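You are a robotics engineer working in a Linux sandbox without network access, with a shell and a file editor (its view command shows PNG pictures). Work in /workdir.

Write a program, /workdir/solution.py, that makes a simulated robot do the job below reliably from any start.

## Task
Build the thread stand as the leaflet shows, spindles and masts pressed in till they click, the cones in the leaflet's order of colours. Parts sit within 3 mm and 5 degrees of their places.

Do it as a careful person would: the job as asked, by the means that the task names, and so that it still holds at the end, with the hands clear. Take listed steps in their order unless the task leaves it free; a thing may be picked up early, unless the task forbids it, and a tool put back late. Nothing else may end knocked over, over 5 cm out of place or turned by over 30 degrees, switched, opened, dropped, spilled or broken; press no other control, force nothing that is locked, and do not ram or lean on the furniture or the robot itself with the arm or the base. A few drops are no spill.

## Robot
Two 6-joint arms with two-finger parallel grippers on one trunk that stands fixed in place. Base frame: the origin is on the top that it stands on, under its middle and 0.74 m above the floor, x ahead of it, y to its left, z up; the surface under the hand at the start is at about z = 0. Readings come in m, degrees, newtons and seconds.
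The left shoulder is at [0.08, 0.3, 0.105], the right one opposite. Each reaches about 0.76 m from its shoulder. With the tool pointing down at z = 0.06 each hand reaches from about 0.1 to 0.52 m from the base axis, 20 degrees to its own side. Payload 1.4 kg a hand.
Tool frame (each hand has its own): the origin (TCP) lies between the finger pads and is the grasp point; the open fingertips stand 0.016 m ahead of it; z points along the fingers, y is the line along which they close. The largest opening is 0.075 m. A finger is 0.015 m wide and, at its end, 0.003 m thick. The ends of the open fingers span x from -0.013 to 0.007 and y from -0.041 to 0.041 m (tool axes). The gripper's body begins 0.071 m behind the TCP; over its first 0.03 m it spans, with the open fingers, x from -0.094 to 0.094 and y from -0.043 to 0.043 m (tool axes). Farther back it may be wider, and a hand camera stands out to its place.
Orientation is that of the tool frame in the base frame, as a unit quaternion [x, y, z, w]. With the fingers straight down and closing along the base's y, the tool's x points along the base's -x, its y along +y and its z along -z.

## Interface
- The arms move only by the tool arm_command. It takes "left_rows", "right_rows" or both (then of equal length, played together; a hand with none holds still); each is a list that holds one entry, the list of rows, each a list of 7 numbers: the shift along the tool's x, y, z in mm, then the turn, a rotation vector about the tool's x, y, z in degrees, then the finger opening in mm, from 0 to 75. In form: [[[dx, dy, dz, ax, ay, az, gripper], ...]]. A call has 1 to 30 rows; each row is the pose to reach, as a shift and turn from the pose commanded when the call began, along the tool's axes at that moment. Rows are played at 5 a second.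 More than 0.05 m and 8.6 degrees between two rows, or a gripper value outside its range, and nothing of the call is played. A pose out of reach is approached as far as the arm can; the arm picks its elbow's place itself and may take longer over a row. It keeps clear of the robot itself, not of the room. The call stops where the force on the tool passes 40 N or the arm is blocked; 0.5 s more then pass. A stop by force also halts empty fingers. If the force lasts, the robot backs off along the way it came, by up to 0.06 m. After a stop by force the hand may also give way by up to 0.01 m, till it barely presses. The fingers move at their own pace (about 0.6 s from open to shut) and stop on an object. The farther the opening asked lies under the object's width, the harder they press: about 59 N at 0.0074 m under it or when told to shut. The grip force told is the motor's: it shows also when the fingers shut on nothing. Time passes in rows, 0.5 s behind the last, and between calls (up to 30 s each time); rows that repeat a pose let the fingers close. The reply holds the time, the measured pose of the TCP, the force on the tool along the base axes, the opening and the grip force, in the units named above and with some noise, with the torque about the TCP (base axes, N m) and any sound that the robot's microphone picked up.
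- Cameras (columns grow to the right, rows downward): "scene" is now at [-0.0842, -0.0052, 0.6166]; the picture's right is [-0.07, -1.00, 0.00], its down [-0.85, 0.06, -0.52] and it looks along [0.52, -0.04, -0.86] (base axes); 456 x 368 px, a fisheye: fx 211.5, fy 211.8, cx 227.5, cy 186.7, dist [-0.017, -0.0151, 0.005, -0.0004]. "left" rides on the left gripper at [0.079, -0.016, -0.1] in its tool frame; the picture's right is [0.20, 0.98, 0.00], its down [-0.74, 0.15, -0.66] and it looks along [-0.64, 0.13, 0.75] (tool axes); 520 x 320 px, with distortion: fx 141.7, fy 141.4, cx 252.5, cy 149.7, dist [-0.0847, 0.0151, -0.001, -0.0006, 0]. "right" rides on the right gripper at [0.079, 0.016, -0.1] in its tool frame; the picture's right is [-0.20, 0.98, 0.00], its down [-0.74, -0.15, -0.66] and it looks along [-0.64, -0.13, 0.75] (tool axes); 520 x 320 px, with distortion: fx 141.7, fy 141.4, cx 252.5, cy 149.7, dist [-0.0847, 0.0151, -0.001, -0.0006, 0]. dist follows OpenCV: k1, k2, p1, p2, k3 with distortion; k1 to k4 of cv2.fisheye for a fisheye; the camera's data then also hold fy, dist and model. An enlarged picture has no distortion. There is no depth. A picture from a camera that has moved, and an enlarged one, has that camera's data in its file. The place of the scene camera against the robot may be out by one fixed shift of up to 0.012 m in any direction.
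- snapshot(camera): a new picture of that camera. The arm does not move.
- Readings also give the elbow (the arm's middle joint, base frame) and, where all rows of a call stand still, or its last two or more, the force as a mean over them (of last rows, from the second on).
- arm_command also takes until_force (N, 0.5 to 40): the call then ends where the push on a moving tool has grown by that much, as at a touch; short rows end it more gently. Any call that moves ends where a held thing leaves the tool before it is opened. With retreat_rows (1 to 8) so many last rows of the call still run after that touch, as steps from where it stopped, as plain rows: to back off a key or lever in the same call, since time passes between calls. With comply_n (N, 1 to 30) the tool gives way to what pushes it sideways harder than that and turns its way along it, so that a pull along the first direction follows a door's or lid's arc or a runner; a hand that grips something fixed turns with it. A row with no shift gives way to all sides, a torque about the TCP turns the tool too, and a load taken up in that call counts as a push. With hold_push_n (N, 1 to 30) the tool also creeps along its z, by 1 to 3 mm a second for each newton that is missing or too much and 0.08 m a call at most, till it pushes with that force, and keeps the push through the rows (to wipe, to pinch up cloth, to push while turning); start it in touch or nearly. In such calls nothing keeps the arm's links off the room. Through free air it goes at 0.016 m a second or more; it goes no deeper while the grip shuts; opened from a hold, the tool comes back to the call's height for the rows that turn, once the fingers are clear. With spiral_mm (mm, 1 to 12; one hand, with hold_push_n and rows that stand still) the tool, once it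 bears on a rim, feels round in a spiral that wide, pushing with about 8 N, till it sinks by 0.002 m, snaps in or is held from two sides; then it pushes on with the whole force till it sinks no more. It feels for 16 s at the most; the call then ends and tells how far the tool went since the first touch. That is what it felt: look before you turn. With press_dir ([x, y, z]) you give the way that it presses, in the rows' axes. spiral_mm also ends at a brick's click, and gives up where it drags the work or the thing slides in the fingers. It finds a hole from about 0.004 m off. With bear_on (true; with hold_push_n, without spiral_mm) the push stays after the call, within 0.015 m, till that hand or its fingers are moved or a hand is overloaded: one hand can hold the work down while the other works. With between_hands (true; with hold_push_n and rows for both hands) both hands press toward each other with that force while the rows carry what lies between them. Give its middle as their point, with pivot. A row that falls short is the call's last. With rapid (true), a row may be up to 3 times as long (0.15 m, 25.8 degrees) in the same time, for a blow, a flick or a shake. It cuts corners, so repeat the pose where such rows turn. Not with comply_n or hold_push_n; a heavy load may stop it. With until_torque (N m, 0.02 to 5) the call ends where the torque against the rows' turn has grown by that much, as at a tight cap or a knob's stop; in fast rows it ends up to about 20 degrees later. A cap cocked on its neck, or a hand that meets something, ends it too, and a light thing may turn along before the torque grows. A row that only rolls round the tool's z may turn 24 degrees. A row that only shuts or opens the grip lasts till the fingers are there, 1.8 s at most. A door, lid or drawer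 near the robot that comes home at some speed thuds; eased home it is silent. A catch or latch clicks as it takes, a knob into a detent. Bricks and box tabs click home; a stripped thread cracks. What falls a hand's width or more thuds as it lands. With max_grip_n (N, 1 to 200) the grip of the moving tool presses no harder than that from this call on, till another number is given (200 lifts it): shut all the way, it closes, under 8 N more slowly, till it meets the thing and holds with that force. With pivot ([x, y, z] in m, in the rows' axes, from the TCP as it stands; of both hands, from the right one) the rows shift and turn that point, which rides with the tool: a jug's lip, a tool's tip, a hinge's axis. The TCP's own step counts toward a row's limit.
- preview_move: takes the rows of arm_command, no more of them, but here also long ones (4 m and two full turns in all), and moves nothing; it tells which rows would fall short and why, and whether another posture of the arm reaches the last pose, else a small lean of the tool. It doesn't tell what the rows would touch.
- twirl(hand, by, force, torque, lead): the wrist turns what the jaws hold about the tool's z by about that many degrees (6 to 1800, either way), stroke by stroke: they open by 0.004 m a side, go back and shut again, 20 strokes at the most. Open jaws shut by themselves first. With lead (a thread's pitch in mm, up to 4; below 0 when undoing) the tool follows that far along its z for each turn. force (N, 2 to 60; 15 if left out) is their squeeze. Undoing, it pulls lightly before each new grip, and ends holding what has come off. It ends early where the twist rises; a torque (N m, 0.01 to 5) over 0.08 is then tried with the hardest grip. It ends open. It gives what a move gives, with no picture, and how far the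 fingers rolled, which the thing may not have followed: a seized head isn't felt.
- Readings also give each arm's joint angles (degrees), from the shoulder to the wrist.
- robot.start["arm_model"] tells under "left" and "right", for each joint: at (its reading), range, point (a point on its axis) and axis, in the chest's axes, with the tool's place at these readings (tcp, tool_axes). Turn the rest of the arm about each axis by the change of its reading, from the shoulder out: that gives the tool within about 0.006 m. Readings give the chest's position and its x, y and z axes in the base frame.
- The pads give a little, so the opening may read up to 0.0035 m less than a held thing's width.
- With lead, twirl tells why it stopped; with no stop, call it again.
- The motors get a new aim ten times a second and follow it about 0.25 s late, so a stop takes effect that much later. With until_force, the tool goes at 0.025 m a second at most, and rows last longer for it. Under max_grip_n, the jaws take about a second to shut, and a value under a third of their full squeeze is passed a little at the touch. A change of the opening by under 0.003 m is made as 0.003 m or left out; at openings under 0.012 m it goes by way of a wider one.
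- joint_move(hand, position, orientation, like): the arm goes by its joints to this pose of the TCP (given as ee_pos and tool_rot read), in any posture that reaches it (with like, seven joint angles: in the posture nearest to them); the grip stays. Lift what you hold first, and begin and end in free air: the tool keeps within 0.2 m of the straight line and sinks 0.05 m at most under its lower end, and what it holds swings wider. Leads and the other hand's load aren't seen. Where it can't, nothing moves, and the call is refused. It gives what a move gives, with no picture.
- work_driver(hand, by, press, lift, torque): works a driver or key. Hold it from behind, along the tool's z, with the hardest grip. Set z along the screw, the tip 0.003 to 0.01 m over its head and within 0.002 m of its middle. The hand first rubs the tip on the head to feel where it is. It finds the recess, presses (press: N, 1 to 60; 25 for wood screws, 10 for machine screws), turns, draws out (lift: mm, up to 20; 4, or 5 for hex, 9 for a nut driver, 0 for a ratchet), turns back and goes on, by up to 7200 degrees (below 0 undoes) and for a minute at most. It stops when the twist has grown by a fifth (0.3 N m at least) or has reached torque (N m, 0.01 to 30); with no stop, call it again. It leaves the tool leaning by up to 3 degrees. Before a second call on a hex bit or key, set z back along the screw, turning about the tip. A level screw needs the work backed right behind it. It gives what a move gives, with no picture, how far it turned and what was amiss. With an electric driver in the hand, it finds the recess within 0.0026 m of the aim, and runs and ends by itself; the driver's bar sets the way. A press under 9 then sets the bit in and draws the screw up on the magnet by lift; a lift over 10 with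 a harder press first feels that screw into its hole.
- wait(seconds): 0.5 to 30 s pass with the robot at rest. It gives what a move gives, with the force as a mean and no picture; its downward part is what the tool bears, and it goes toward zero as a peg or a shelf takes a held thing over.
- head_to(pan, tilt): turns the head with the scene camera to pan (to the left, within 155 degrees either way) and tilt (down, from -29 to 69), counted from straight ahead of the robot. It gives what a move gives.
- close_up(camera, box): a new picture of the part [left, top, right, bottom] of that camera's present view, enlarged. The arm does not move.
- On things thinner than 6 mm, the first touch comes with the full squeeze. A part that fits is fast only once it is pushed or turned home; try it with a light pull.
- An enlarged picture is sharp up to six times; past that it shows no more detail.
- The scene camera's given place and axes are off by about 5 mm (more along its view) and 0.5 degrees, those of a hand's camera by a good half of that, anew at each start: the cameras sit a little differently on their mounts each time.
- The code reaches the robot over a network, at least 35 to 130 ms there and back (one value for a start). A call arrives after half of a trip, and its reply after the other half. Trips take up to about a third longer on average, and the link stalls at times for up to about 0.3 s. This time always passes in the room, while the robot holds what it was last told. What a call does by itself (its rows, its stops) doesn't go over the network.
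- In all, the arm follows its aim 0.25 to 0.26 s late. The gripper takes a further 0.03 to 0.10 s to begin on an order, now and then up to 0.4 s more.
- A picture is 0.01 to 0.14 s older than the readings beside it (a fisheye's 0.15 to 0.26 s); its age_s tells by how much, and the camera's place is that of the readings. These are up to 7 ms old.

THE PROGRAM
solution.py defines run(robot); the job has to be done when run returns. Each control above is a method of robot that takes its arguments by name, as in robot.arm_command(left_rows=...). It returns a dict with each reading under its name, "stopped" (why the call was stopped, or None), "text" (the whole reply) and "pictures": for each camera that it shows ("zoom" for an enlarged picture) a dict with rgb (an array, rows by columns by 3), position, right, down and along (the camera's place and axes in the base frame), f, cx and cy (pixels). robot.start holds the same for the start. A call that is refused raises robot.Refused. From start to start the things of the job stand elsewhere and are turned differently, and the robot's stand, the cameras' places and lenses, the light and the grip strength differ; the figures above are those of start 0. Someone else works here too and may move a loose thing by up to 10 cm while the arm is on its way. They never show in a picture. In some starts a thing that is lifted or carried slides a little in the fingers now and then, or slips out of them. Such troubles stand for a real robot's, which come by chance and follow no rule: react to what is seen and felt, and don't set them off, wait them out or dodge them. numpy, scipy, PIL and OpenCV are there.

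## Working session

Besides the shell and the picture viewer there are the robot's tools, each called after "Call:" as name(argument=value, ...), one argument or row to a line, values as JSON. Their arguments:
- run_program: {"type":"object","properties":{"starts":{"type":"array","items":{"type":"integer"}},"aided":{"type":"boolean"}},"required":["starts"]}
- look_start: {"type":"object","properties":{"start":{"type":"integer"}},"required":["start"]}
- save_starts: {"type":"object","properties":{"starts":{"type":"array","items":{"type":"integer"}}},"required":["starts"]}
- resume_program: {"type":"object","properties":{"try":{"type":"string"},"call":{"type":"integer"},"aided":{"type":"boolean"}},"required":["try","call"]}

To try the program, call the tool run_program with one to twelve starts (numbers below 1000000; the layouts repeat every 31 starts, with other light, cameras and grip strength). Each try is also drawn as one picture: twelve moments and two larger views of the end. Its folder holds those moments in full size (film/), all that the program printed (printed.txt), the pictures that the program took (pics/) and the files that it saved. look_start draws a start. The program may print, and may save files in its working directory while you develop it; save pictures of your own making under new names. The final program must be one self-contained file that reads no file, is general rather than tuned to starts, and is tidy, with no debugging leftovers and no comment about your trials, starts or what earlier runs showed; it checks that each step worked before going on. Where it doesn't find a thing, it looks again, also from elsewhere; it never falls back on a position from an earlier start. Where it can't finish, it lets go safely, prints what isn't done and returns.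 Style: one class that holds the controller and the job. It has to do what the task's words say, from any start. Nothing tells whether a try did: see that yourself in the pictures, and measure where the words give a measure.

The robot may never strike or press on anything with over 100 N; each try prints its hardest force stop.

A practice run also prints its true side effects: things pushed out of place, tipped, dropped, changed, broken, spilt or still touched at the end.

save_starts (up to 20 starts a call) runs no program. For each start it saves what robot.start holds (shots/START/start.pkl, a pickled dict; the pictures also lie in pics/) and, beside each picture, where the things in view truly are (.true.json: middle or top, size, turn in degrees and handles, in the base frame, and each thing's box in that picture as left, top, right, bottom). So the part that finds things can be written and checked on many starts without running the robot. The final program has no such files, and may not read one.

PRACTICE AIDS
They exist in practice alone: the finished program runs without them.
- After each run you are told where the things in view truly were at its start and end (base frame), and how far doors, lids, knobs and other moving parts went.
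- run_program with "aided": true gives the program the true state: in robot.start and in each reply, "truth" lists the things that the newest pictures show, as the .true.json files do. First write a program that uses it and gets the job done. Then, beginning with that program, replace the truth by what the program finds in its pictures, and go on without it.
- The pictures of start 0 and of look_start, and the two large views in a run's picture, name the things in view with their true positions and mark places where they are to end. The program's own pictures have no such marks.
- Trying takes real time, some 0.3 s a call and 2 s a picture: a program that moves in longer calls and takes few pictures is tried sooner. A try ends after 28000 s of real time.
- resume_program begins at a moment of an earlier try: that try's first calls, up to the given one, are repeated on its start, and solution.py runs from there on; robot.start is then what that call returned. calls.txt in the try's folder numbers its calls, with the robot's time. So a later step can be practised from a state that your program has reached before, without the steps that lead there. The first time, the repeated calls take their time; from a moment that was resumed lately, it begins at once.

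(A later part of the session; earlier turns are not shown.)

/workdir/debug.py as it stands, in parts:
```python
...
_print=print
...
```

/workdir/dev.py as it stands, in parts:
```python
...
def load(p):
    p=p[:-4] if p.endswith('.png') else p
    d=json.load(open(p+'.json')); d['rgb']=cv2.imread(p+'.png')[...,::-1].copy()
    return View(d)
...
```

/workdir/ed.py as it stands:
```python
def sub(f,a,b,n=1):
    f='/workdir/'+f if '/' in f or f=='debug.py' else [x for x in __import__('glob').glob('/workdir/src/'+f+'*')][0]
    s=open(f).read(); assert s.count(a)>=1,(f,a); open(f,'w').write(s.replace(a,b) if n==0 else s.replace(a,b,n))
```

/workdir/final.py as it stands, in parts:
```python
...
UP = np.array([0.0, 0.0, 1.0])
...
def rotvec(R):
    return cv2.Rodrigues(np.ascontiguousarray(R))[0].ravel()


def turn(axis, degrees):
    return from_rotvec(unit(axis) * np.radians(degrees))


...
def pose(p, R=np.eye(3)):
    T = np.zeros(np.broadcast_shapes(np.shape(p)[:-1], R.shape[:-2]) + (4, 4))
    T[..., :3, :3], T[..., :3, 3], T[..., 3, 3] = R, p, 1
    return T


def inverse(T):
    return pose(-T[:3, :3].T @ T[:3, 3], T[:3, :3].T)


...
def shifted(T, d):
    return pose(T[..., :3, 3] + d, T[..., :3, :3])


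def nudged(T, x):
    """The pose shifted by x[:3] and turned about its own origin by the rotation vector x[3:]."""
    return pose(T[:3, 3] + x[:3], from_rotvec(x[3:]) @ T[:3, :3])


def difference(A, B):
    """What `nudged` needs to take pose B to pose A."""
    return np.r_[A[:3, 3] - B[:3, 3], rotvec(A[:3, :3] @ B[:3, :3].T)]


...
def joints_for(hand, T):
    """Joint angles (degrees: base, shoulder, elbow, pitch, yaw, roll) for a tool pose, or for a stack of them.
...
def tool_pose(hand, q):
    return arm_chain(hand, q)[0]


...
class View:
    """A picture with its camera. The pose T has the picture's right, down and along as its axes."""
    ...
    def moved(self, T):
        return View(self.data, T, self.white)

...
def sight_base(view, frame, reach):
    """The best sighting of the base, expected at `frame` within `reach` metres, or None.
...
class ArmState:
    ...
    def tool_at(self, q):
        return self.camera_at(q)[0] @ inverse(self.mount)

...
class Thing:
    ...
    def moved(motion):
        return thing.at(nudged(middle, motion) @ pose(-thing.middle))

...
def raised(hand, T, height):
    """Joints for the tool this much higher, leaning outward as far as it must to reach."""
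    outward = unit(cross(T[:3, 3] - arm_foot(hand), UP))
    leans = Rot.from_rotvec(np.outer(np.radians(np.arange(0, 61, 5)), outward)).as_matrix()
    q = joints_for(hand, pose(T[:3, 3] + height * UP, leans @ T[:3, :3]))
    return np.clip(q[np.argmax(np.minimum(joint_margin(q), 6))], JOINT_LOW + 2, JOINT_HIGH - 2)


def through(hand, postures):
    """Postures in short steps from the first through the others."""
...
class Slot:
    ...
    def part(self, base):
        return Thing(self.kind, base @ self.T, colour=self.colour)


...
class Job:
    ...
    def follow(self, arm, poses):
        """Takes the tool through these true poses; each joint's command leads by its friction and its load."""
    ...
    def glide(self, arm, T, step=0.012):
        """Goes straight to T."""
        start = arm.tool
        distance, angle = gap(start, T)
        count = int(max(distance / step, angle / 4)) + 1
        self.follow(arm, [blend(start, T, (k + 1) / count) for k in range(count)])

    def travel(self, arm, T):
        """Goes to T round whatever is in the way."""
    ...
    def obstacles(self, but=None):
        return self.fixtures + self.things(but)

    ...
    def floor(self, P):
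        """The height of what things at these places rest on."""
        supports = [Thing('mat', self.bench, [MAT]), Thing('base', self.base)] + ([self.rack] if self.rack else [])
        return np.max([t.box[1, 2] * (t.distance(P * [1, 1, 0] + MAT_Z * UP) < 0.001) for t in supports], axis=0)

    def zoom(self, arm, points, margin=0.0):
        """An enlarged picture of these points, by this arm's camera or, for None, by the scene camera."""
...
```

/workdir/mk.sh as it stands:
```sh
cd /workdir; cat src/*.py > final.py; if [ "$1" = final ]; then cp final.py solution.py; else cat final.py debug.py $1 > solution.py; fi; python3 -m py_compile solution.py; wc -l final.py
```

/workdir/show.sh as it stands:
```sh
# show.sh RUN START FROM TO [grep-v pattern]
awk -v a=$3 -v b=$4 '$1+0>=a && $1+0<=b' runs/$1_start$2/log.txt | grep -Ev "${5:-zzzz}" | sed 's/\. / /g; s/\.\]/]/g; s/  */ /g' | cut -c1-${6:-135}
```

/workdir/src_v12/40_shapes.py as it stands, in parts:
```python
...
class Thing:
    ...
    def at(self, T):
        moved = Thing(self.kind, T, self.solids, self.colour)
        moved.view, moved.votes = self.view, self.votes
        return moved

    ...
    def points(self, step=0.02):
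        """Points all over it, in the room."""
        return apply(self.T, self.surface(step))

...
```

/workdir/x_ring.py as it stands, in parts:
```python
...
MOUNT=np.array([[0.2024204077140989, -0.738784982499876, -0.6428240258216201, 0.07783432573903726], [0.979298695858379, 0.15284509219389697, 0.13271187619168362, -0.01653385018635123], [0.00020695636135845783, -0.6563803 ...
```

```bash
cd /workdir && sed -n 53,60p runs/026_start217/log.txt | cut -c1-120; cat > x_ring2.py <<'E'

def run(robot):
    np.set_printoptions(precision=1,suppress=True,linewidth=200)
    base=pose([0.3641,-0.1006,0.03],turn(UP,-0.235)); state=[tool_pose('left',QA)]
    def go(path):
        for first in range(0,len(path),30):
            P=[tool_pose('left',q) for q in path[first:first+30]]
            rows=[np.r_[1000*D[:3,3],np.degrees(rotvec(D[:3,:3])),75].tolist() for D in (inverse(state[0])@T for T in P)]
            r=robot.arm_command(left_rows=[rows]); state[0]=P[-1]
        return r
    def look(tag):
        p=robot.close_up(camera='left',box=[150,70,300,175])['pictures']['zoom']; v=View(p)
        g=v.moved(nudged(v.T,np.r_[-0.02,0.003,-0.01,np.radians([-1.7,-2.8,0])]))
        S=[s for s in (sight_base(g,base,x) for x in (0.05,0.03)) if s]
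        s=max(S,key=lambda s:(s.marks,s.inliers)) if S else None
        R=turn(UP,-18); d=s and difference(s.view.T,v.T)
        _print(tag,joints_for('left',v.T@inverse(MOUNT))-QB,s and (s.marks,d[:3]@R*1000,np.degrees(d[3:]@R)))
    def eased(path,steps):
        n=len(path)-1; end=np.cumsum(steps[::-1])[::-1]; m=int(np.ceil(n-end[0]))
        t=np.r_[np.linspace(0,n-end[0],m+1),n-end[1:],n]
        return np.array([np.interp(t,np.arange(n+1),path[:,j]) for j in range(6)]).T
    for name,A in (('from far',QA),('from near',QA+[0,-8,14,-6,0,0])):
      for tag,steps,rest in (('plain',None,1),('rest4',None,4),('ease',[0.75,0.5,0.3,0.15],1),('ease+rest3',[0.75,0.5,0.3,0.15],3)):
        go(list(through('left',[joints_for('left',state[0]),A])[1:])+[A]*3)
        path=through('left',[A,QB]); path=eased(path,np.array(steps)) if steps else path
        go(list(path[1:])+[QB]*rest); look(name+' '+tag)
        robot.wait(seconds=1.0); look('     after 1 s')
E
python3 - <<'E'
import pickle,numpy as np
m,_,_=pickle.load(open('/workdir/view/sight_027_start217_left.pkl','rb'))
D={d[0]:d for d in pickle.load(open('/workdir/runs/027_start217/dyn.pkl','rb'))}
open('/workdir/x_ring2.py','a').write('MOUNT=np.array(%r)\nQA=np.array(%r)\nQB=np.array(%r)\n'%(m.tolist(),D[52][2].tolist(),D[54][2].tolist()))
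E
sh mk.sh x_ring2.py
```

```text
  51   hover left (array([0.1, 0.1, 0.2]), np.float64(-60.264292709818754), 25)
  52   travel left p[415. -1. 230.] hd -55 tilt 35 err [ 0.5 -2.2 -8.3] 0.0s
  53   reg False [0. 0. 0.] 0
  53   hover left (array([0. , 0.3, 0.2]), np.float64(-83.20025263198004), 15)
  54   travel left p[366. 199. 250.] hd -47 tilt 30 err [ 0.1 1.7 -7. ] 0.0s
  55   reg False [0. 0. 0.] 0
  57   travel left p[ 8. 667. 289.] hd 98 tilt 33 err [ 0.3 -3. -3.3] 0.1s
  59 ===  spindle steel -> spindle 1 0s cost 1.9 right [ 239. -350. 71.] lean 0 grip 20/82 | take 0.9 p[ 239. -351. 102.
2486 final.py
```

Call:
resume_program(
  try="027_start217",
  call=52,
)

```text
start 217: the program ran to its end; ended at 141 s after 40 calls; force stops 0; side effects: none; picture: runs/029_start217/film.png
truly, at the start (base frame, m): stand base middle [0.362, -0.108, 0.018], turned -90.0 degrees; cone holder middle [0.479, 0.061, 0.031], turned 14.0 degrees; machine cone middle [0.205, 0.073, 0.054], turned 69.0 degrees; cone holder middle [0.483, -0.034, 0.031], turned 0.0 degrees; machine cone middle [0.354, 0.225, 0.054], turned 32.0 degrees; cone holder middle [0.177, -0.208, 0.028], turned -135.0 degrees; machine cone middle [0.208, 0.205, 0.054], turned 154.0 degrees; cone holder middle [0.496, -0.106, 0.031], turned 115.0 degrees; machine cone middle [0.338, 0.127, 0.054], turned 150.0 degrees; cone holder middle [0.468, -0.217, 0.031], turned -156.0 degrees; machine cone middle [0.461, 0.208, 0.054], turned 71.0 degrees; guide bar middle [0.285, -0.067, 0.017], turned -90.0 degrees; spindle middle [0.248, -0.358, 0.071], turned 0.0 degrees; spindle middle [0.29, -0.358, 0.071], turned 0.0 degrees; spindle middle [0.332, -0.358, 0.071], turned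 0.0 degrees; mast middle [0.463, -0.356, 0.104], turned 1.0 degrees
truly, at the end (base frame, m): stand base middle [0.362, -0.108, 0.018], turned -90.0 degrees; cone holder middle [0.479, 0.061, 0.031], turned 14.0 degrees; machine cone middle [0.205, 0.073, 0.054], turned 69.0 degrees; cone holder middle [0.483, -0.034, 0.031], turned 0.0 degrees; machine cone middle [0.354, 0.225, 0.054], turned 32.0 degrees; cone holder middle [0.177, -0.208, 0.028], turned -135.0 degrees; machine cone middle [0.208, 0.205, 0.054], turned 154.0 degrees; cone holder middle [0.496, -0.106, 0.031], turned 115.0 degrees; machine cone middle [0.338, 0.127, 0.054], turned 150.0 degrees; cone holder middle [0.468, -0.217, 0.031], turned -156.0 degrees; machine cone middle [0.461, 0.208, 0.054], turned 71.0 degrees; guide bar middle [0.285, -0.067, 0.017], turned -90.0 degrees; spindle middle [0.374, -0.358, 0.071], turned 0.0 degrees; spindle middle [0.416, -0.358, 0.071], turned 0.0 degrees; mast middle [0.463, -0.356, 0.104], turned 1.0 degrees; mast middle [0.5, -0.357, 0.104], turned 0.0 degrees
from far plain [-0.6  0.4  2.1 -0.6  0.7 -0.9] (8, array([-18.1,  -4.2,  -9.6]), array([-0.8, -3.2,  0.2]))
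     after 1 s [-0.6  0.2  1.8 -0.7  0.7 -0.9] (6, array([-15.6,  -4.8,  -0.4]), array([-0.9, -5.6,  0.2]))
from far rest4 [-0.2  0.7  0.9 -0.4  0.5 -0.6] (6, array([-16.2,  -4.8,  -1.1]), array([-0.9, -5.4,  0.2]))
     after 1 s [-0.2  0.7  0.9 -0.4  0.5 -0.6] (6, array([-15.7,  -4.7,  -0.2]), array([-0.9, -5.6,  0.2]))
from far ease [-0.1  0.7  1.3 -0.7  0.4 -0.5] (6, array([-15.7,  -4.9,  -0.8]), array([-0.9, -5.4,  0.2]))
     after 1 s [-0.1  0.7  1.2 -0.7  0.4 -0.5] (6, array([-15.7,  -5. ,  -0.3]), array([-0.9, -5.6,  0.2]))
from far ease+rest3 [-0.3  0.5  1.  -0.6  0.5 -0.7] (6, array([-15.7,  -4.9,  -0.1]), array([-0.9, -5.6,  0.2]))
     after 1 s [-0.3  0.4  0.9 -0.6  0.5 -0.7] (6, array([-15.8,  -4.9,  -0.2]), array([-0.9, -5.6,  0.2]))
from near plain [-0.1  0.3 -0.6 -0.3  0.2 -0.5] (7, array([-15.3,  -4.6,   0.6]), array([-1. , -5.6,  0.2]))
     after 1 s [-0.1  0.3 -0.5 -0.3  0.2 -0.5] (7, array([-15.4,  -4.7,   0.6]), array([-0.9, -5.6,  0.1]))
from near rest4 [-0.4  0.5 -0.3 -0.6  0.7 -0.8] (7, array([-15.6,  -4.8,   0.3]), array([-1. , -5.6,  0.1]))
     after 1 s [-0.4  0.4 -0.3 -0.6  0.7 -0.8] (7, array([-15.6,  -4.9,   0.4]), array([-1. , -5.6,  0.1]))
from near ease [-0.5  0.7 -0.4 -0.6  0.5 -0.7] (7, array([-15.1,  -4.6,   0.6]), array([-1. , -5.5,  0.1]))
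     after 1 s [-0.5  0.7 -0.4 -0.5  0.5 -0.7] (7, array([-15.4,  -4.7,   0.6]), array([-0.9, -5.6,  0.1]))
from near ease+rest3 [-0.2  0.4 -0.1 -0.5  0.5 -0.4] (7, array([-15.3,  -4.6,   0.4]), array([-1. , -5.6,  0.1]))
     after 1 s [-0.2  0.4 -0.1 -0.5  0.5 -0.4] (7, array([-15.6,  -4.7,   0.4]), array([-0.9, -5.6,  0.1]))
```

```bash
cd /workdir && python3 - <<'E'
from ed import sub
sub('70','''        path = route(arm.hand, arm.tool, T, points, self.obstacles())
        self.follow(arm, [tool_pose(arm.hand, q) for q in path[1:]])
''','''        path = slowing(route(arm.hand, arm.tool, T, points, self.obstacles()))
        self.follow(arm, [tool_pose(arm.hand, q) for q in path])
''')
sub('70','''        self.travel(arm, tool_pose(arm.hand, raised(arm.hand, T, 0)))
''','''        self.travel(arm, arm.tool_at(raised(arm.hand, T, 0)))
''')
sub('60','''def route(hand, start''','''def slowing(path):
    """The postures after the first, with short last steps and a rest: the links swing on after the motors stop."""
    last = len(path) - 1
    steps = np.r_[np.arange(1, last - 1), last - np.array([1.3, 0.75, 0.35, 0.1, 0, 0])]
    return np.transpose([np.interp(steps, np.arange(last + 1), angles) for angles in path.T])


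def route(hand, start''')
E
sh show.sh 027 229 770 900 'reg True|insp' 190
```

```text
 770 glide [ 235.2 -164.9 97.8] err [-1.1 -1.3 -1.9] F [-1 0.2 -1.4] w 47.7
 772 travel right p[ 8 -667 289] hd -98 tilt 33 err [ 0.6 -0.6 -1.6] 0.1s
 775 found bar navy [ 242.4 -162.1 17.8] lean 2 match 0.75 seen 1.00 
 776 === bar navy -> a free place 7s cost 11.5 left [ 242 -162 18] lean 2 grip 20/15 | take 0.2 p[ 242 -158 27] hd -91 tilt 22 open 46 | put 10.4 p[ 239 -157 33] hd -90 tilt 20
 778 travel left p[ 243 -131 97] hd -91 tilt 22 err [2.2 2 2.1] 0.2s
 781 fit bar d [-3.3 -0.1 5.7] [ 2 -0.4 1 ] m 0.81 s 0.88 dr [-0.9 0.1 0.4] nv 2 c [ 239.1 -162.4 23.5] lean 0.4 
 781 fit bar d [0 0 0] [0 0 0] m 0.81 s 0.88 dr [-0.9 -0.4 0.4] nv 2 c [ 239 -162.4 23.6] lean 0.4 
 781 fit bar d [ 1.9 0.3 -1.3] [ 0.2 11.7 0.2] m 0.56 s 0.87 dr [0.1 0.1 0.2] nv 2 c [ 240.8 -162.1 21 ] lean 101.4 
 782 travel left p[ 238 -135 99] hd -89 tilt 20 err [-0.4 1.3 1.5] 0.0s
 785 fit bar d [ 0.9 0 -0.4] [-0.1 -2.1 -0.1] m 0.82 s 0.86 dr [-0.5 -0.3 -0.2] nv 2 c [ 239 -162.4 23.4] lean 2.4 
 785 fit bar d [-0.2 0 0.4] [ 0.1 -0.2 0.1] m 0.82 s 0.86 dr [-0.4 0 -0.1] nv 2 c [ 238.9 -162.4 23.6] lean 2.6 
 785 fit bar d [ 1.9 0.2 -1.2] [ 0.5 11.2 0.3] m 0.53 s 0.84 dr [0.3 0.4 0 ] nv 2 c [ 240.8 -162.1 21 ] lean 98.8 
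 786 glide [ 237.9 -142 80.8] err [-0.3 0.6 -0.7] F [0 2.7 0.1] w 46.2
 787 glide [ 238.2 -157.2 38.4] err [-0.5 1.3 2.6] F [-0.6 0.9 0.3] w 46.2
 788 glide [ 238.3 -161 27.8] err [ 0.3 -0.5 3.3] F [-0.5 2.2 0.3] w 46.2
 789 settle 1 [-0.1 0.4 -1.6]
 790 fingers 21.8
 791 glide [ 238.3 -162.2 69 ] err [ 0.5 -0.4 -3.4 0.3 -0.4 -2.2] F [-0.1 0.7 -2.2] w 21.8
 792 travel left p[ 239 -160 70] hd -90 tilt 20 err [-0.8 -0.5 -0.1] 0.0s
 795 fit bar d [ 0.9 -1.2 -0.2] [ 0.2 -0.4 0.1] m 0.69 s 0.55 dr [ 0.2 -0.1 0 ] nv 2 c [ 238.6 -161.4 64.2] lean 0.5 
 795 fit bar d [ 0.1 -0.1 -0.4] [-0 -0.1 0 ] m 0.69 s 0.55 dr [ 0.1 -0 0.2] nv 2 c [ 238.8 -161.4 63.8] lean 0.6 
 796 glide [ 239.2 -159.9 17.6] err [ 0.3 -1.8 13.1 0.3 -1.8 10.2] F [ 0.3 -3.1 6.5] w 21.8
 797 fingers 47.8
 798 glide [ 240.1 -136.9 94.1] err [-0.5 -0.8 -4.8] F [-0.4 0.6 -1.3] w 47.8
 800 travel left p[ 8 667 289] hd 98 tilt 33 err [-2.2 -1.1 -0.8] 0.2s
 803 found bar navy [ 244.4 -163.4 17.6] lean 2 match 0.75 seen 1.00 
 804 === bar navy -> a free place 7s cost 11.8 left [ 244 -163 18] lean 2 grip 20/15 | take 0.4 p[ 244 -160 27] hd -92 tilt 22 open 46 | put 10.5 p[ 239 -157 33] hd -90 tilt 20
 806 travel left p[ 245 -132 96] hd -92 tilt 22 err [3 0.9 2.7] 0.2s
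 809 fit bar d [-2.9 0.2 5.7] [ 2.2 -0.4 1.1] m 0.81 s 0.88 dr [-1 0.2 0.1] nv 2 c [ 241.4 -163.4 23.3] lean 0.3 
 809 fit bar d [0 0 0] [0 0 0] m 0.81 s 0.88 dr [-1 0 0] nv 2 c [ 241.4 -163.4 23.4] lean 0.3 
 809 fit bar d [ 1.2 0.3 -3.5] [ 0.2 12.5 0.1] m 0.58 s 0.86 dr [ 0.2 0.5 -0.1] nv 2 c [ 242.7 -163.1 21.1] lean 77.3 
 810 travel left p[ 240 -136 99] hd -90 tilt 20 err [0.4 1.8 2.7] 0.0s
 813 fit bar d [ 0.9 -0.4 -0.2] [ 0.1 -1.3 0 ] m 0.82 s 0.86 dr [ 0.3 -0.1 0.2] nv 2 c [ 241.2 -163.7 23.2] lean 1.3 
 813 fit bar d [ 0.2 -0 -0.2] [-0 -0.5 -0 ] m 0.82 s 0.86 dr [0.5 0.2 0 ] nv 2 c [ 240.9 -163.5 23.7] lean 2.3 
 813 fit bar d [ 2 0.2 -1.9] [ 0.1 11.8 0.1] m 0.56 s 0.85 dr [ 1.2 0.5 -0.2] nv 2 c [ 243.1 -163.4 20.1] lean 100.6 
 814 glide [ 241.4 -143.1 81 ] err [-0.6 -0 1.9] F [0.1 0.4 0.5] w 47.8
 815 glide [ 241.4 -158.3 38.7] err [-0.4 0.2 2 ] F [0.1 1 0.8] w 47.8
 816 glide [ 241.4 -162.1 28.1] err [0.7 1.2 0.8] F [-0.4 2.6 0.2] w 47.8
 816 settle 0 [-0.7 -1.2 -0.8]
 817 fingers 21.8
 818 glide [ 242.1 -163.3 69.1] err [-0.5 -0.5 -1.7 0.4 -0.5 -1.2] F [-0.5 0.3 -2 ] w 21.8
 819 travel left p[ 239 -160 70] hd -90 tilt 20 err [ 0.6 -2.5 -2.3] 0.0s
 822 fit bar d [ 0.6 -0.2 0.1] [-0 -0.3 0.3] m 0.70 s 0.56 dr [ 0.1 -0 0.1] nv 2 c [ 239.8 -162.8 61.9] lean 0.3 
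 822 fit bar d [ 0.3 0 -0.1] [ 0 -0.1 0 ] m 0.71 s 0.55 dr [ 0.1 -0 0.2] nv 2 c [ 240.1 -162.7 61.4] lean 0.5 
 823 glide [ 239.2 -159.9 16.8] err [ 0.2 -1 13.1 0.2 -1 11.2] F [ 1.6 -4.2 7.4] w 21.8
 824 fingers 47.8
 825 glide [ 240 -137.2 96.4] err [ 0.4 0.9 -4.8] F [-0.2 0.1 -1.6] w 47.8
 827 travel left p[ 8 667 289] hd 98 tilt 33 err [-0.8 -0.2 0.3] 0.2s
 830 found bar navy [ 244.6 -164.8 16.3] lean 0 match 0.77 seen 0.93 
 831 === bar navy -> the guide bar 7s cost 11.8 left [ 245 -165 16] lean 0 grip 40/10 | take 4.8 p[ 244 -104 20] hd -89 tilt 40 open 46 | put 2.9 p[361 -99 174] hd -90 tilt 40
 833 travel left p[244 -56 78] hd -89 tilt 40 err [ 3.1 1.5 -2.6] 0.2s
 836 fit bar d [-3.3 3 6.1] [ 0 -0.7 0.1] m 0.77 s 0.95 dr [-0.6 -1.7 0.2] nv 2 c [ 241.3 -161.8 22.3] lean 0.7 
 836 fit bar d [-0.1 0.2 0.2] [ 0 -0.2 0 ] m 0.77 s 0.95 dr [-0.2 -1.1 -0.2] nv 2 c [ 240.9 -161.6 23 ] lean 1.0 
 836 fit bar d [-3.2 0.2 8 ] [ 0 13 0.3] m 0.55 s 0.95 dr [ 0.4 -0.1 0.2] nv 2 c [ 237.9 -161.6 29 ] lean 102.3 
 837 travel left p[239 -54 84] hd -89 tilt 40 err [ 0.5 0.4 -1.9] 0.0s
 840 fit bar d [0.3 1.8 0.5] [-0.1 -0.4 -0.1] m 0.75 s 0.94 dr [-0.7 -1.6 -0.1] nv 2 c [ 240.9 -161.6 23.1] lean 1.1 
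 840 fit bar d [-0.2 0.1 0.3] [ 0.1 -0.4 0.1] m 0.74 s 0.94 dr [-0.5 -1.1 -0.2] nv 2 c [ 240.6 -161.7 23.5] lean 1.9 
 840 fit bar d [-2.7 0.1 6.9] [-0.6 15.4 -0.1] m 0.61 s 0.94 dr [ 0 -0.9 1.7] nv 2 c [ 238 -161.5 28.4] lean 104.3 
 841 glide [238.4 -65.9 70.4] err [ 0.1 0.6 -0.6] F [-1.1 3.9 -1.5] w 47.8
 842 glide [239.2 -94.7 35.8] err [0.1 1.3 0.7] F [-1.1 2.4 0.1] w 47.8
 843 glide [ 239.4 -101.9 27.1] err [ 0.3 0.8 -0.2] F [-0.6 2.9 0 ] w 47.8
 843 settle 0 [-0.3 -0.8 0.2]
 844 fingers 21.8
 845 glide [ 239.8 -102.8 66.9] err [ 1.2 -0.6 -0.9 1 -0.6 -0.9] F [ 2.5 -2.3 -1.3] w 21.8
 845 PRINT trying again: the bar cannot be put down in this grip
 846 PRINT trying again: the bar cannot be put down in this grip
 848 travel left p[ 239 -100 68] hd -90 tilt 40 err [-0.1 -0.9 2.3] 0.0s
 851 fit bar d [2.6 1.1 1.4] [-0.1 -0.2 0.9] m 0.40 s 0.65 dr [ 0.5 0.5 -0.4] nv 2 c [ 235.9 -160.1 68 ] lean 1.4 
 851 fit bar d [ 0.9 -0.8 -1.1] [ 0 -0.2 -0.1] m 0.43 s 0.68 dr [ 0.5 0.4 -0.4] nv 2 c [ 237 -160.9 66.8] lean 1.6 
 852 glide [ 238.9 -100.2 15 ] err [ 4.4 -6.8 19.4 5.1 -7 9.8] F [-1.6 0.6 3 ] w 21.8
 853 fingers 47.7
 854 glide [243.1 -58.8 85.3] err [ 1.9 -1.1 -0.6] F [ 0.9 -1.9 -0.6] w 47.7
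 856 travel left p[ 8 667 289] hd 98 tilt 33 err [-0 -1.3 -1.7] 0.2s
 859 found bar navy [ 253.2 -169.4 16.6] lean 0 match 0.77 seen 0.96 
 860 === bar navy -> the guide bar 10s cost 14.3 left [ 253 -169 17] lean 0 grip 40/10 | take 8.5 p[253 -79 20] hd -90 tilt 40 open 46 | put 0.7 p[361 -70 174] hd -90 tilt 40
 862 travel left p[253 -31 77] hd -90 tilt 40 err [ 1.6 0.3 -0.6] 0.2s
 865 fit bar d [-3.4 2.1 5.9] [0.3 0.2 0.2] m 0.77 s 0.95 dr [-0.9 -1.3 -0.2] nv 2 c [ 249.8 -167.4 22.5] lean 0.2 
 865 fit bar d [-0.3 0 0.5] [0.1 0.1 0.1] m 0.77 s 0.95 dr [-0.5 -0.6 -0.3] nv 2 c [ 249.5 -167.3 23 ] lean 0.3 
 865 fit bar d [-3.5 0.3 5 ] [-0.2 12.7 0.1] m 0.53 s 0.95 dr [-0.2 0.6 0.9] nv 2 c [ 246.5 -167.1 28.7] lean 77.2 
 866 travel left p[249 -27 88] hd -90 tilt 40 err [-1 -0.5 -1.5] 0.0s
 869 fit bar d [ 1.5 1 -0.4] [ 0.2 -1.8 0.1] m 0.73 s 0.95 dr [-0.8 -1.1 0.3] nv 2 c [ 250.2 -167.6 21.9] lean 1.7 
 869 fit bar d [-0.1 0.2 0.3] [ 0 -0.4 -0 ] m 0.73 s 0.95 dr [-0.8 -0.9 0.3] nv 2 c [ 250.1 -167.5 22.1] lean 2.5 
 869 fit bar d [-2.9 0.6 7.6] [-0.4 13.1 0 ] m 0.55 s 0.94 dr [-0.1 -0.1 1.5] nv 2 c [ 247.2 -167 28.1] lean 101.3 
 870 glide [248.6 -39.2 73.6] err [-0.6 1 0.3] F [ 1.4 -0.4 0.4] w 47.7
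 871 glide [248.6 -68 39 ] err [-1.3 1.3 0.3] F [-0.7 3.1 0.3] w 47.7
 872 glide [248.6 -75.2 30.4] err [-0.4 0.8 0.2] F [-1.4 1.9 -1.3] w 47.7
 872 settle 0 [ 0.4 -0.8 -0.2]
 873 fingers 21.6
 874 glide [249.9 -76.2 71.3] err [ 0.9 -1.8 2.7 0.8 -1.8 1.7] F [ 1.6 -2.6 -0.7] w 21.4
 875 travel left p[361 -67 215] hd -90 tilt 40 err [-0.1 -0.4 5.4] 0.1s
 878 fit bar d [-0.1 -0.6 0.8] [-0.6 0.3 -0.4] m 0.76 s 0.74 dr [1 0.1 0.1] nv 2 c [ 363 -158.6 212.6] lean 1.0 
 878 fit bar d [-0 -0.1 -0.2] [ 0 0.3 -0 ] m 0.80 s 0.74 dr [1.2 0.1 0.2] nv 2 c [ 363.2 -158.9 212.2] lean 1.0 
 880 fit mast d [-0 0 0] [0 0 0] m 0.60 s 0.78 dr [0 0 0] nv 1 c [360.5 -4.8 98 ] lean 0.0 
 881 fit mast d [-0 -0 0] [-0.1 0 -0 ] m 0.57 s 0.77 dr [0 0 0] nv 1 c [ 362.1 -314.7 98 ] lean 0.1 
 881 pins [0 0.1 0 0.1]
 881 AIM the guide bar
 884 fit bar d [-0.3 -0 0 ] [-0 0.4 -0.1] m 0.81 s 0.75 dr [0.5 0.1 0 ] nv 2 c [ 364.1 -158.7 212.3] lean 1.3 
 885 glide [359.2 -65.9 203.4] err [ 3.8 0.6 -2.3 2.8 0.6 -1.3] F [ 3.7 -2.3 1.8] w 21.4
 889 settle 4 [-0.2 0.1 2 -0.4 0.1 2.1]
 892 fit bar d [-0.2 -0.1 -0.1] [ 0 0.1 -0.1] m 0.80 s 0.74 dr [0.4 0.1 0 ] nv 2 c [ 359 -159.9 192.5] lean 0.8 
 893 settle 1 [-0.1 -0.1 0.6 -0.1 -0.1 0.5]
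 896 fit bar d [ 0 0 -0] [0 0 0] m 0.80 s 0.74 dr [ 0 0 -0] nv 2 c [ 360.9 -159.6 192.2] lean 0.6 
 897 dip [-0.5 0.1 4.8 -0.2 0.1 3.6] -> [ 1.2 -0.9 -5.5 1 -0.9 -3.4]
 898 glide [360 -66.4 187.2] err [ 0.1 -1 -6 0.9 -1 -4.3] F [ 2.3 -1.6 0.6] w 21.4
 899 glide [360 -66.4 179.7] err [ 0.7 -1.5 1.7 1 -1.5 -0.5] F [ 3.7 -2.4 0.9] w 21.4
 900 fingers 46.6
```

```bash
cd /workdir && grep -n "slowing" src/*.py; grep -E "===.*bar|found bar|PRINT" runs/027_start229/log.txt | cut -c1-200; for s in 217 223 225 226 227 230 232 233 248 249; do echo $s $(grep -cE "===.*bar" runs/027_start$s/log.txt); done; grep -n "BAR_REST\|BAR_ON_REST" -A2 src/[1-6]*.py; grep -n "def resting_turns" -A14 src/*.py;  grep -n "def identify" -A42 src/55_find.py
```

```text
src/60_plan.py:209:def slowing(path):
src/70_job.py:131:        path = slowing(route(arm.hand, arm.tool, T, points, self.obstacles()))
  16 found bar navy [ 182.4 -108.5 3.1] lean 5 match 0.72 seen 0.89 
 747 ===  bar navy -> a free place 9s cost 41.0 right [ 182. -109. 3.] lean 5 grip 0/16 | take 29.8 p[ 181. -109. 13.] hd 7 tilt 5 open 31 | put 10.6 p[ 239. -160. 34.] hd 0 tilt 0
 775 found bar navy [ 242.4 -162.1 17.8] lean 2 match 0.75 seen 1.00 
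 776 ===  bar navy -> a free place 7s cost 11.5 left [ 242. -162. 18.] lean 2 grip 20/15 | take 0.2 p[ 242. -158. 27.] hd -91 tilt 22 open 46 | put 10.4 p[ 239. -157. 33.] hd -90 tilt 20
 803 found bar navy [ 244.4 -163.4 17.6] lean 2 match 0.75 seen 1.00 
 804 ===  bar navy -> a free place 7s cost 11.8 left [ 244. -163. 18.] lean 2 grip 20/15 | take 0.4 p[ 244. -160. 27.] hd -92 tilt 22 open 46 | put 10.5 p[ 239. -157. 33.] hd -90 tilt 20
 830 found bar navy [ 244.6 -164.8 16.3] lean 0 match 0.77 seen 0.93 
 831 ===  bar navy -> the guide bar 7s cost 11.8 left [ 245. -165. 16.] lean 0 grip 40/10 | take 4.8 p[ 244. -104. 20.] hd -89 tilt 40 open 46 | put 2.9 p[361. -99. 174.] hd -90 tilt 40
 845 PRINT trying again: the bar cannot be put down in this grip
 846 PRINT trying again: the bar cannot be put down in this grip
 859 found bar navy [ 253.2 -169.4 16.6] lean 0 match 0.77 seen 0.96 
 860 ===  bar navy -> the guide bar 10s cost 14.3 left [ 253. -169. 17.] lean 0 grip 40/10 | take 8.5 p[253. -79. 20.] hd -90 tilt 40 open 46 | put 0.7 p[361. -70. 174.] hd -90 tilt 40
 929 PRINT the stand is built
217 1
223 1
225 1
226 2
227 1
230 1
232 1
233 1
248 1
249 1
src/55_find.py:16:BAR_REST = [Block((-0.146, -0.098), (y - 0.008, y + 0.008), (MAT_Z - BASE_Z, -0.012)) for y in (-0.1, 0.1)] + [
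src/55_find.py-17-    Block((-0.129, -0.115), (-0.1, 0.1), (MAT_Z - BASE_Z, -0.02))]
src/55_find.py-18-BASE_HOLES = [Block((-0.005, 0.005), (y - 0.005, y + 0.005), (0, 0)) for _, y, _ in (*SPINDLE_HOLES, *MAST_HOLES)]
--
src/55_find.py:22:BAR_ON_REST = pose([-0.122, 0, -0.012])
src/55_find.py-23-RACK_SOCKETS = [('spindle' if k < 2 else 'mast', np.array([0.042 * k, 0, 0.014])) for k in range(-3, 4)]
src/55_find.py-24-LEAFLET_CONES = np.array([[[0, y - 0.0142 * k, z - 0.0021 * k] for k in range(5)]
src/55_find.py:82:def resting_turns(kind, yaw):
src/55_find.py-83-    if kind in LYING:
src/55_find.py-84-        return [np.eye(3)] + [turn(UP, yaw + k) @ turn([0, 1, 0], LYING[kind]) for k in range(0, 360, 45)]
src/55_find.py-85-    if kind == 'bar':
src/55_find.py-86-        return [turn(UP, yaw + 90) @ turn([0, 1, 0], roll) for roll in (0, 90)]
src/55_find.py-87-    return [turn(UP, wrap(yaw, 180))]
src/55_find.py-88-
src/55_find.py-89-
src/55_find.py-90-def resting_spread(thing, shift):
src/55_find.py-91-    """How a thing at rest may lie otherwise than thought."""
src/55_find.py-92-    if thing.kind == 'bar':
src/55_find.py-93-        along = thing.T[:3, 1]
src/55_find.py-94-        return motions([shift, 2 * shift, 0.006], [4, 3, 2], np.array([unit(cross(along, UP)), along, UP]).T)
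src/55_find.py-95-    if thing.kind == 'rack':
src/55_find.py-96-        return motions([2.5 * shift, shift, 0], [0, 0, 2], thing.T[:3, :3])
137:def identify(part, view, point, others, floor):
138-    """The part at rest where it best explains the patch of its colour near `point`; None if it doesn't."""
139-    alike = [o for o in others if o.colour == part.colour or o.kind == 'base' and part.colour in ('white', 'navy')]
140-    own = (likeness(view, part.colour) > 0.5) & (silhouette(view, view.cover + alike, 2) == 0)
141-    own = cv2.morphologyEx(own.astype(np.uint8), cv2.MORPH_OPEN, disc(0.0015 / view.pixel_size(point)))
142-    ground = view.at_height(np.argwhere(own)[:, ::-1], point[2])
143-    for reach in (1.2, 1.2, 1.1, 1.1, 1.1, 1.1):
144-        near = ground[np.linalg.norm(ground - point, axis=1) < reach * part.radius]
145-        if len(near) < 20:
146-            return None
147-        point = near.mean(0)
148-    yaw = heading(np.linalg.eigh(np.cov(near[:, :2].T))[1][:, -1])
149-    best = (0, None)
150-    for R in resting_turns(part.kind, yaw):
151-        height = floor(point) - ((part.corners - part.middle) @ R.T)[:, 2].min() + (0.006 if part.kind == 'bar' else 0)
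152-        centre = view.at_height(view.project(point), height)
153-        guess = part.at(pose(centre - R @ part.middle, R))
154-        found = fit_along(guess, [view], resting_spread(guess, 0.009), others, 2)
155-        share, area = coverage(view, found, others)
156-        score = found.match * (share - 0.4) * area ** 0.5 * (1.15 if found.lean < 45 else 1)
157-        if part.kind == 'bar':
158-            score *= 0.3 + eyelet_share(view, found)
159-        if score > best[0] and share > 0.6 and found.match > 0.38 and found.seen > 0.15:
160-            best = (score, found)
161-    return best[1]
162-
163-
164-def fit_anyhow(part, views, others):
165-    """The fallen part where two views show it, however it is turned or propped up."""
166-    pool = [part.at(pose(part.centre + 0.015 * UP, turn(UP, yaw) @ turn([0, 1, 0], 75)) @ pose(-part.middle))
167-            for yaw in range(0, 360, 45)]
168-    for keep, shift, angle, levels in ((5, 0.018, 14, 1), (3, 0.012, 14, 2), (2, 0.008, 10, 2), (1, 0.003, 4, 3)):
169-        pool = [fit(t, views, motions(shift, angle), others, levels) for t in pool]
170-        pool = sorted(pool, key=lambda t: -t.match)[:keep]
171-    return pool[0]
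172-
173-
174-def steel_image(view, known):
175-    """For each pixel: how light it is, how warm its colour is, and whether nothing known covers it."""
176-    n = np.log((view.rgb + np.float32(3)) / (np.float32(view.white) + 3))
177-    return np.dstack([n.mean(-1), n[..., 0] - n[..., 2], 1 - silhouette(view, view.cover + known, 2)])
178-
179-
```

```bash
cd /workdir && python3 - <<'E'
from ed import sub
sub('70','''        part = arm.held.at(way.T @ arm.held.T)
        self.glide(arm, shifted(way.T, (self.floor(part.centre) - part.box[0, 2] - 0.001) * UP), 0.006)
''','''        drop = arm.held.at(way.T @ arm.held.T).box[0, 2] - way.slot.part(self.base).box[0, 2]
        self.glide(arm, shifted(way.T, -(drop + 0.001) * UP), 0.006)
''')
sub('70','''            part.view = self.zoom(None, part.points(), 0.06)
            self.loose.append(part)
''','''            part.view = self.zoom(None, part.points(), 0.06)
            self.loose.append(part)
        elif part.kind == 'bar' and way.slot is not self.slots[-1]:
            self.loose.append(way.slot.part(self.base))
''')
E
grep -n "class Thing" -A62 src/40_shapes.py; awk 'length>120' src/*.py; sh mk.sh; cp -r src src_v13
```

```text
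60:class Thing:
61-    """Convex solids at a pose. A part's frame has its origin in the middle of its foot, and z up."""
62-
63-    def __init__(self, kind, T, solids=None, colour=None):
64-        self.kind, self.T = kind, T
65-        self.match, self.seen, self.drift = 0.0, 0.0, np.zeros(3)
66-        self.view, self.votes = None, 0.0      # of a lying rod: where it was found, and how sure its point is
67-        self.solids = SHAPES[kind] if solids is None else solids
68-        self.colour = colour or COLOUR_OF.get(kind)
69-        self.corners = np.vstack([s.corners for s in self.solids])
70-        self.middle = (self.corners.min(0) + self.corners.max(0)) / 2
71-        self.centre = apply(T, self.middle)
72-        self.radius = np.linalg.norm(self.corners - self.middle, axis=1).max()
73-        self.half_width, _, self.height = self.corners.max(0)
74-        self.outline = apply(T, self.corners)
75-        self.box = np.array([self.outline.min(0), self.outline.max(0)])
76-
77-    def at(self, T):
78-        moved = Thing(self.kind, T, self.solids, self.colour)
79-        moved.view, moved.votes = self.view, self.votes
80-        return moved
81-
82-    @property
83-    def lean(self):
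84-        return angle_between(self.T[:3, 2], UP)
85-
86-    @property
87-    def askew(self):
88-        """Whether it neither stands nor lies, and so may fall."""
89-        return 12 < self.lean < 45
90-
91-    def distance(self, P):
92-        p = (P - self.T[:3, 3]) @ self.T[:3, :3]
93-        return np.min([s.distance(p) for s in self.solids], axis=0)
94-
95-    def surface(self, step):
96-        return np.vstack([s.surface(step) for s in self.solids])
97-
98-    def points(self, step=0.02):
99-        """Points all over it, in the room."""
100-        return apply(self.T, self.surface(step))
101-
102-    def turned(self, axis, degrees):
103-        """The thing turned about its middle, round an axis of its own."""
104-        return self.at(self.T @ pose(self.middle, turn(axis, degrees)) @ pose(-self.middle))
105-
106-
107-SHAPES = {
108-    'spindle': lathe((0, 2.1), (1.5, 3), (96, 3), (101, 1.2)),
109-    'mast': lathe((0, 2), (3, 4), (16, 4), (16, 5.5), (150, 5.5), (150, 2.7), (164, 2.7), (168, 1)),
110-    'holder': lathe((0, 20.6), (4, 20.6), (4, 14), (50, 8.3)),
111-    'cone': lathe((0, 16.5), (8, 16), (8, 22), (86, 15.7), (86, 6.5), (95, 5.7)),
112-    'bar': [Block((-0.011, 0.011), (-0.168, 0.168), (0, 0.012))],
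113-    'base': [Block((-0.066, BASE_BACK), (-BASE_HALF, BASE_HALF), (MAT_Z - BASE_Z, 0))],
114-    'rack': [Block((-0.149, 0.149), (-0.03, 0.03), (0, 0.03))],
115-}
116-COLOUR_OF = {'spindle': 'steel', 'mast': 'steel', 'holder': 'black', 'bar': 'navy', 'rack': 'wood'}
117-
118-
119-def hand_solids(hand, width):
120-    """The gripper in its tool frame: two fingers of three pieces each, then the body and the camera."""
121-    solids = []
122-    for s in (1, -1):
2495 final.py
```

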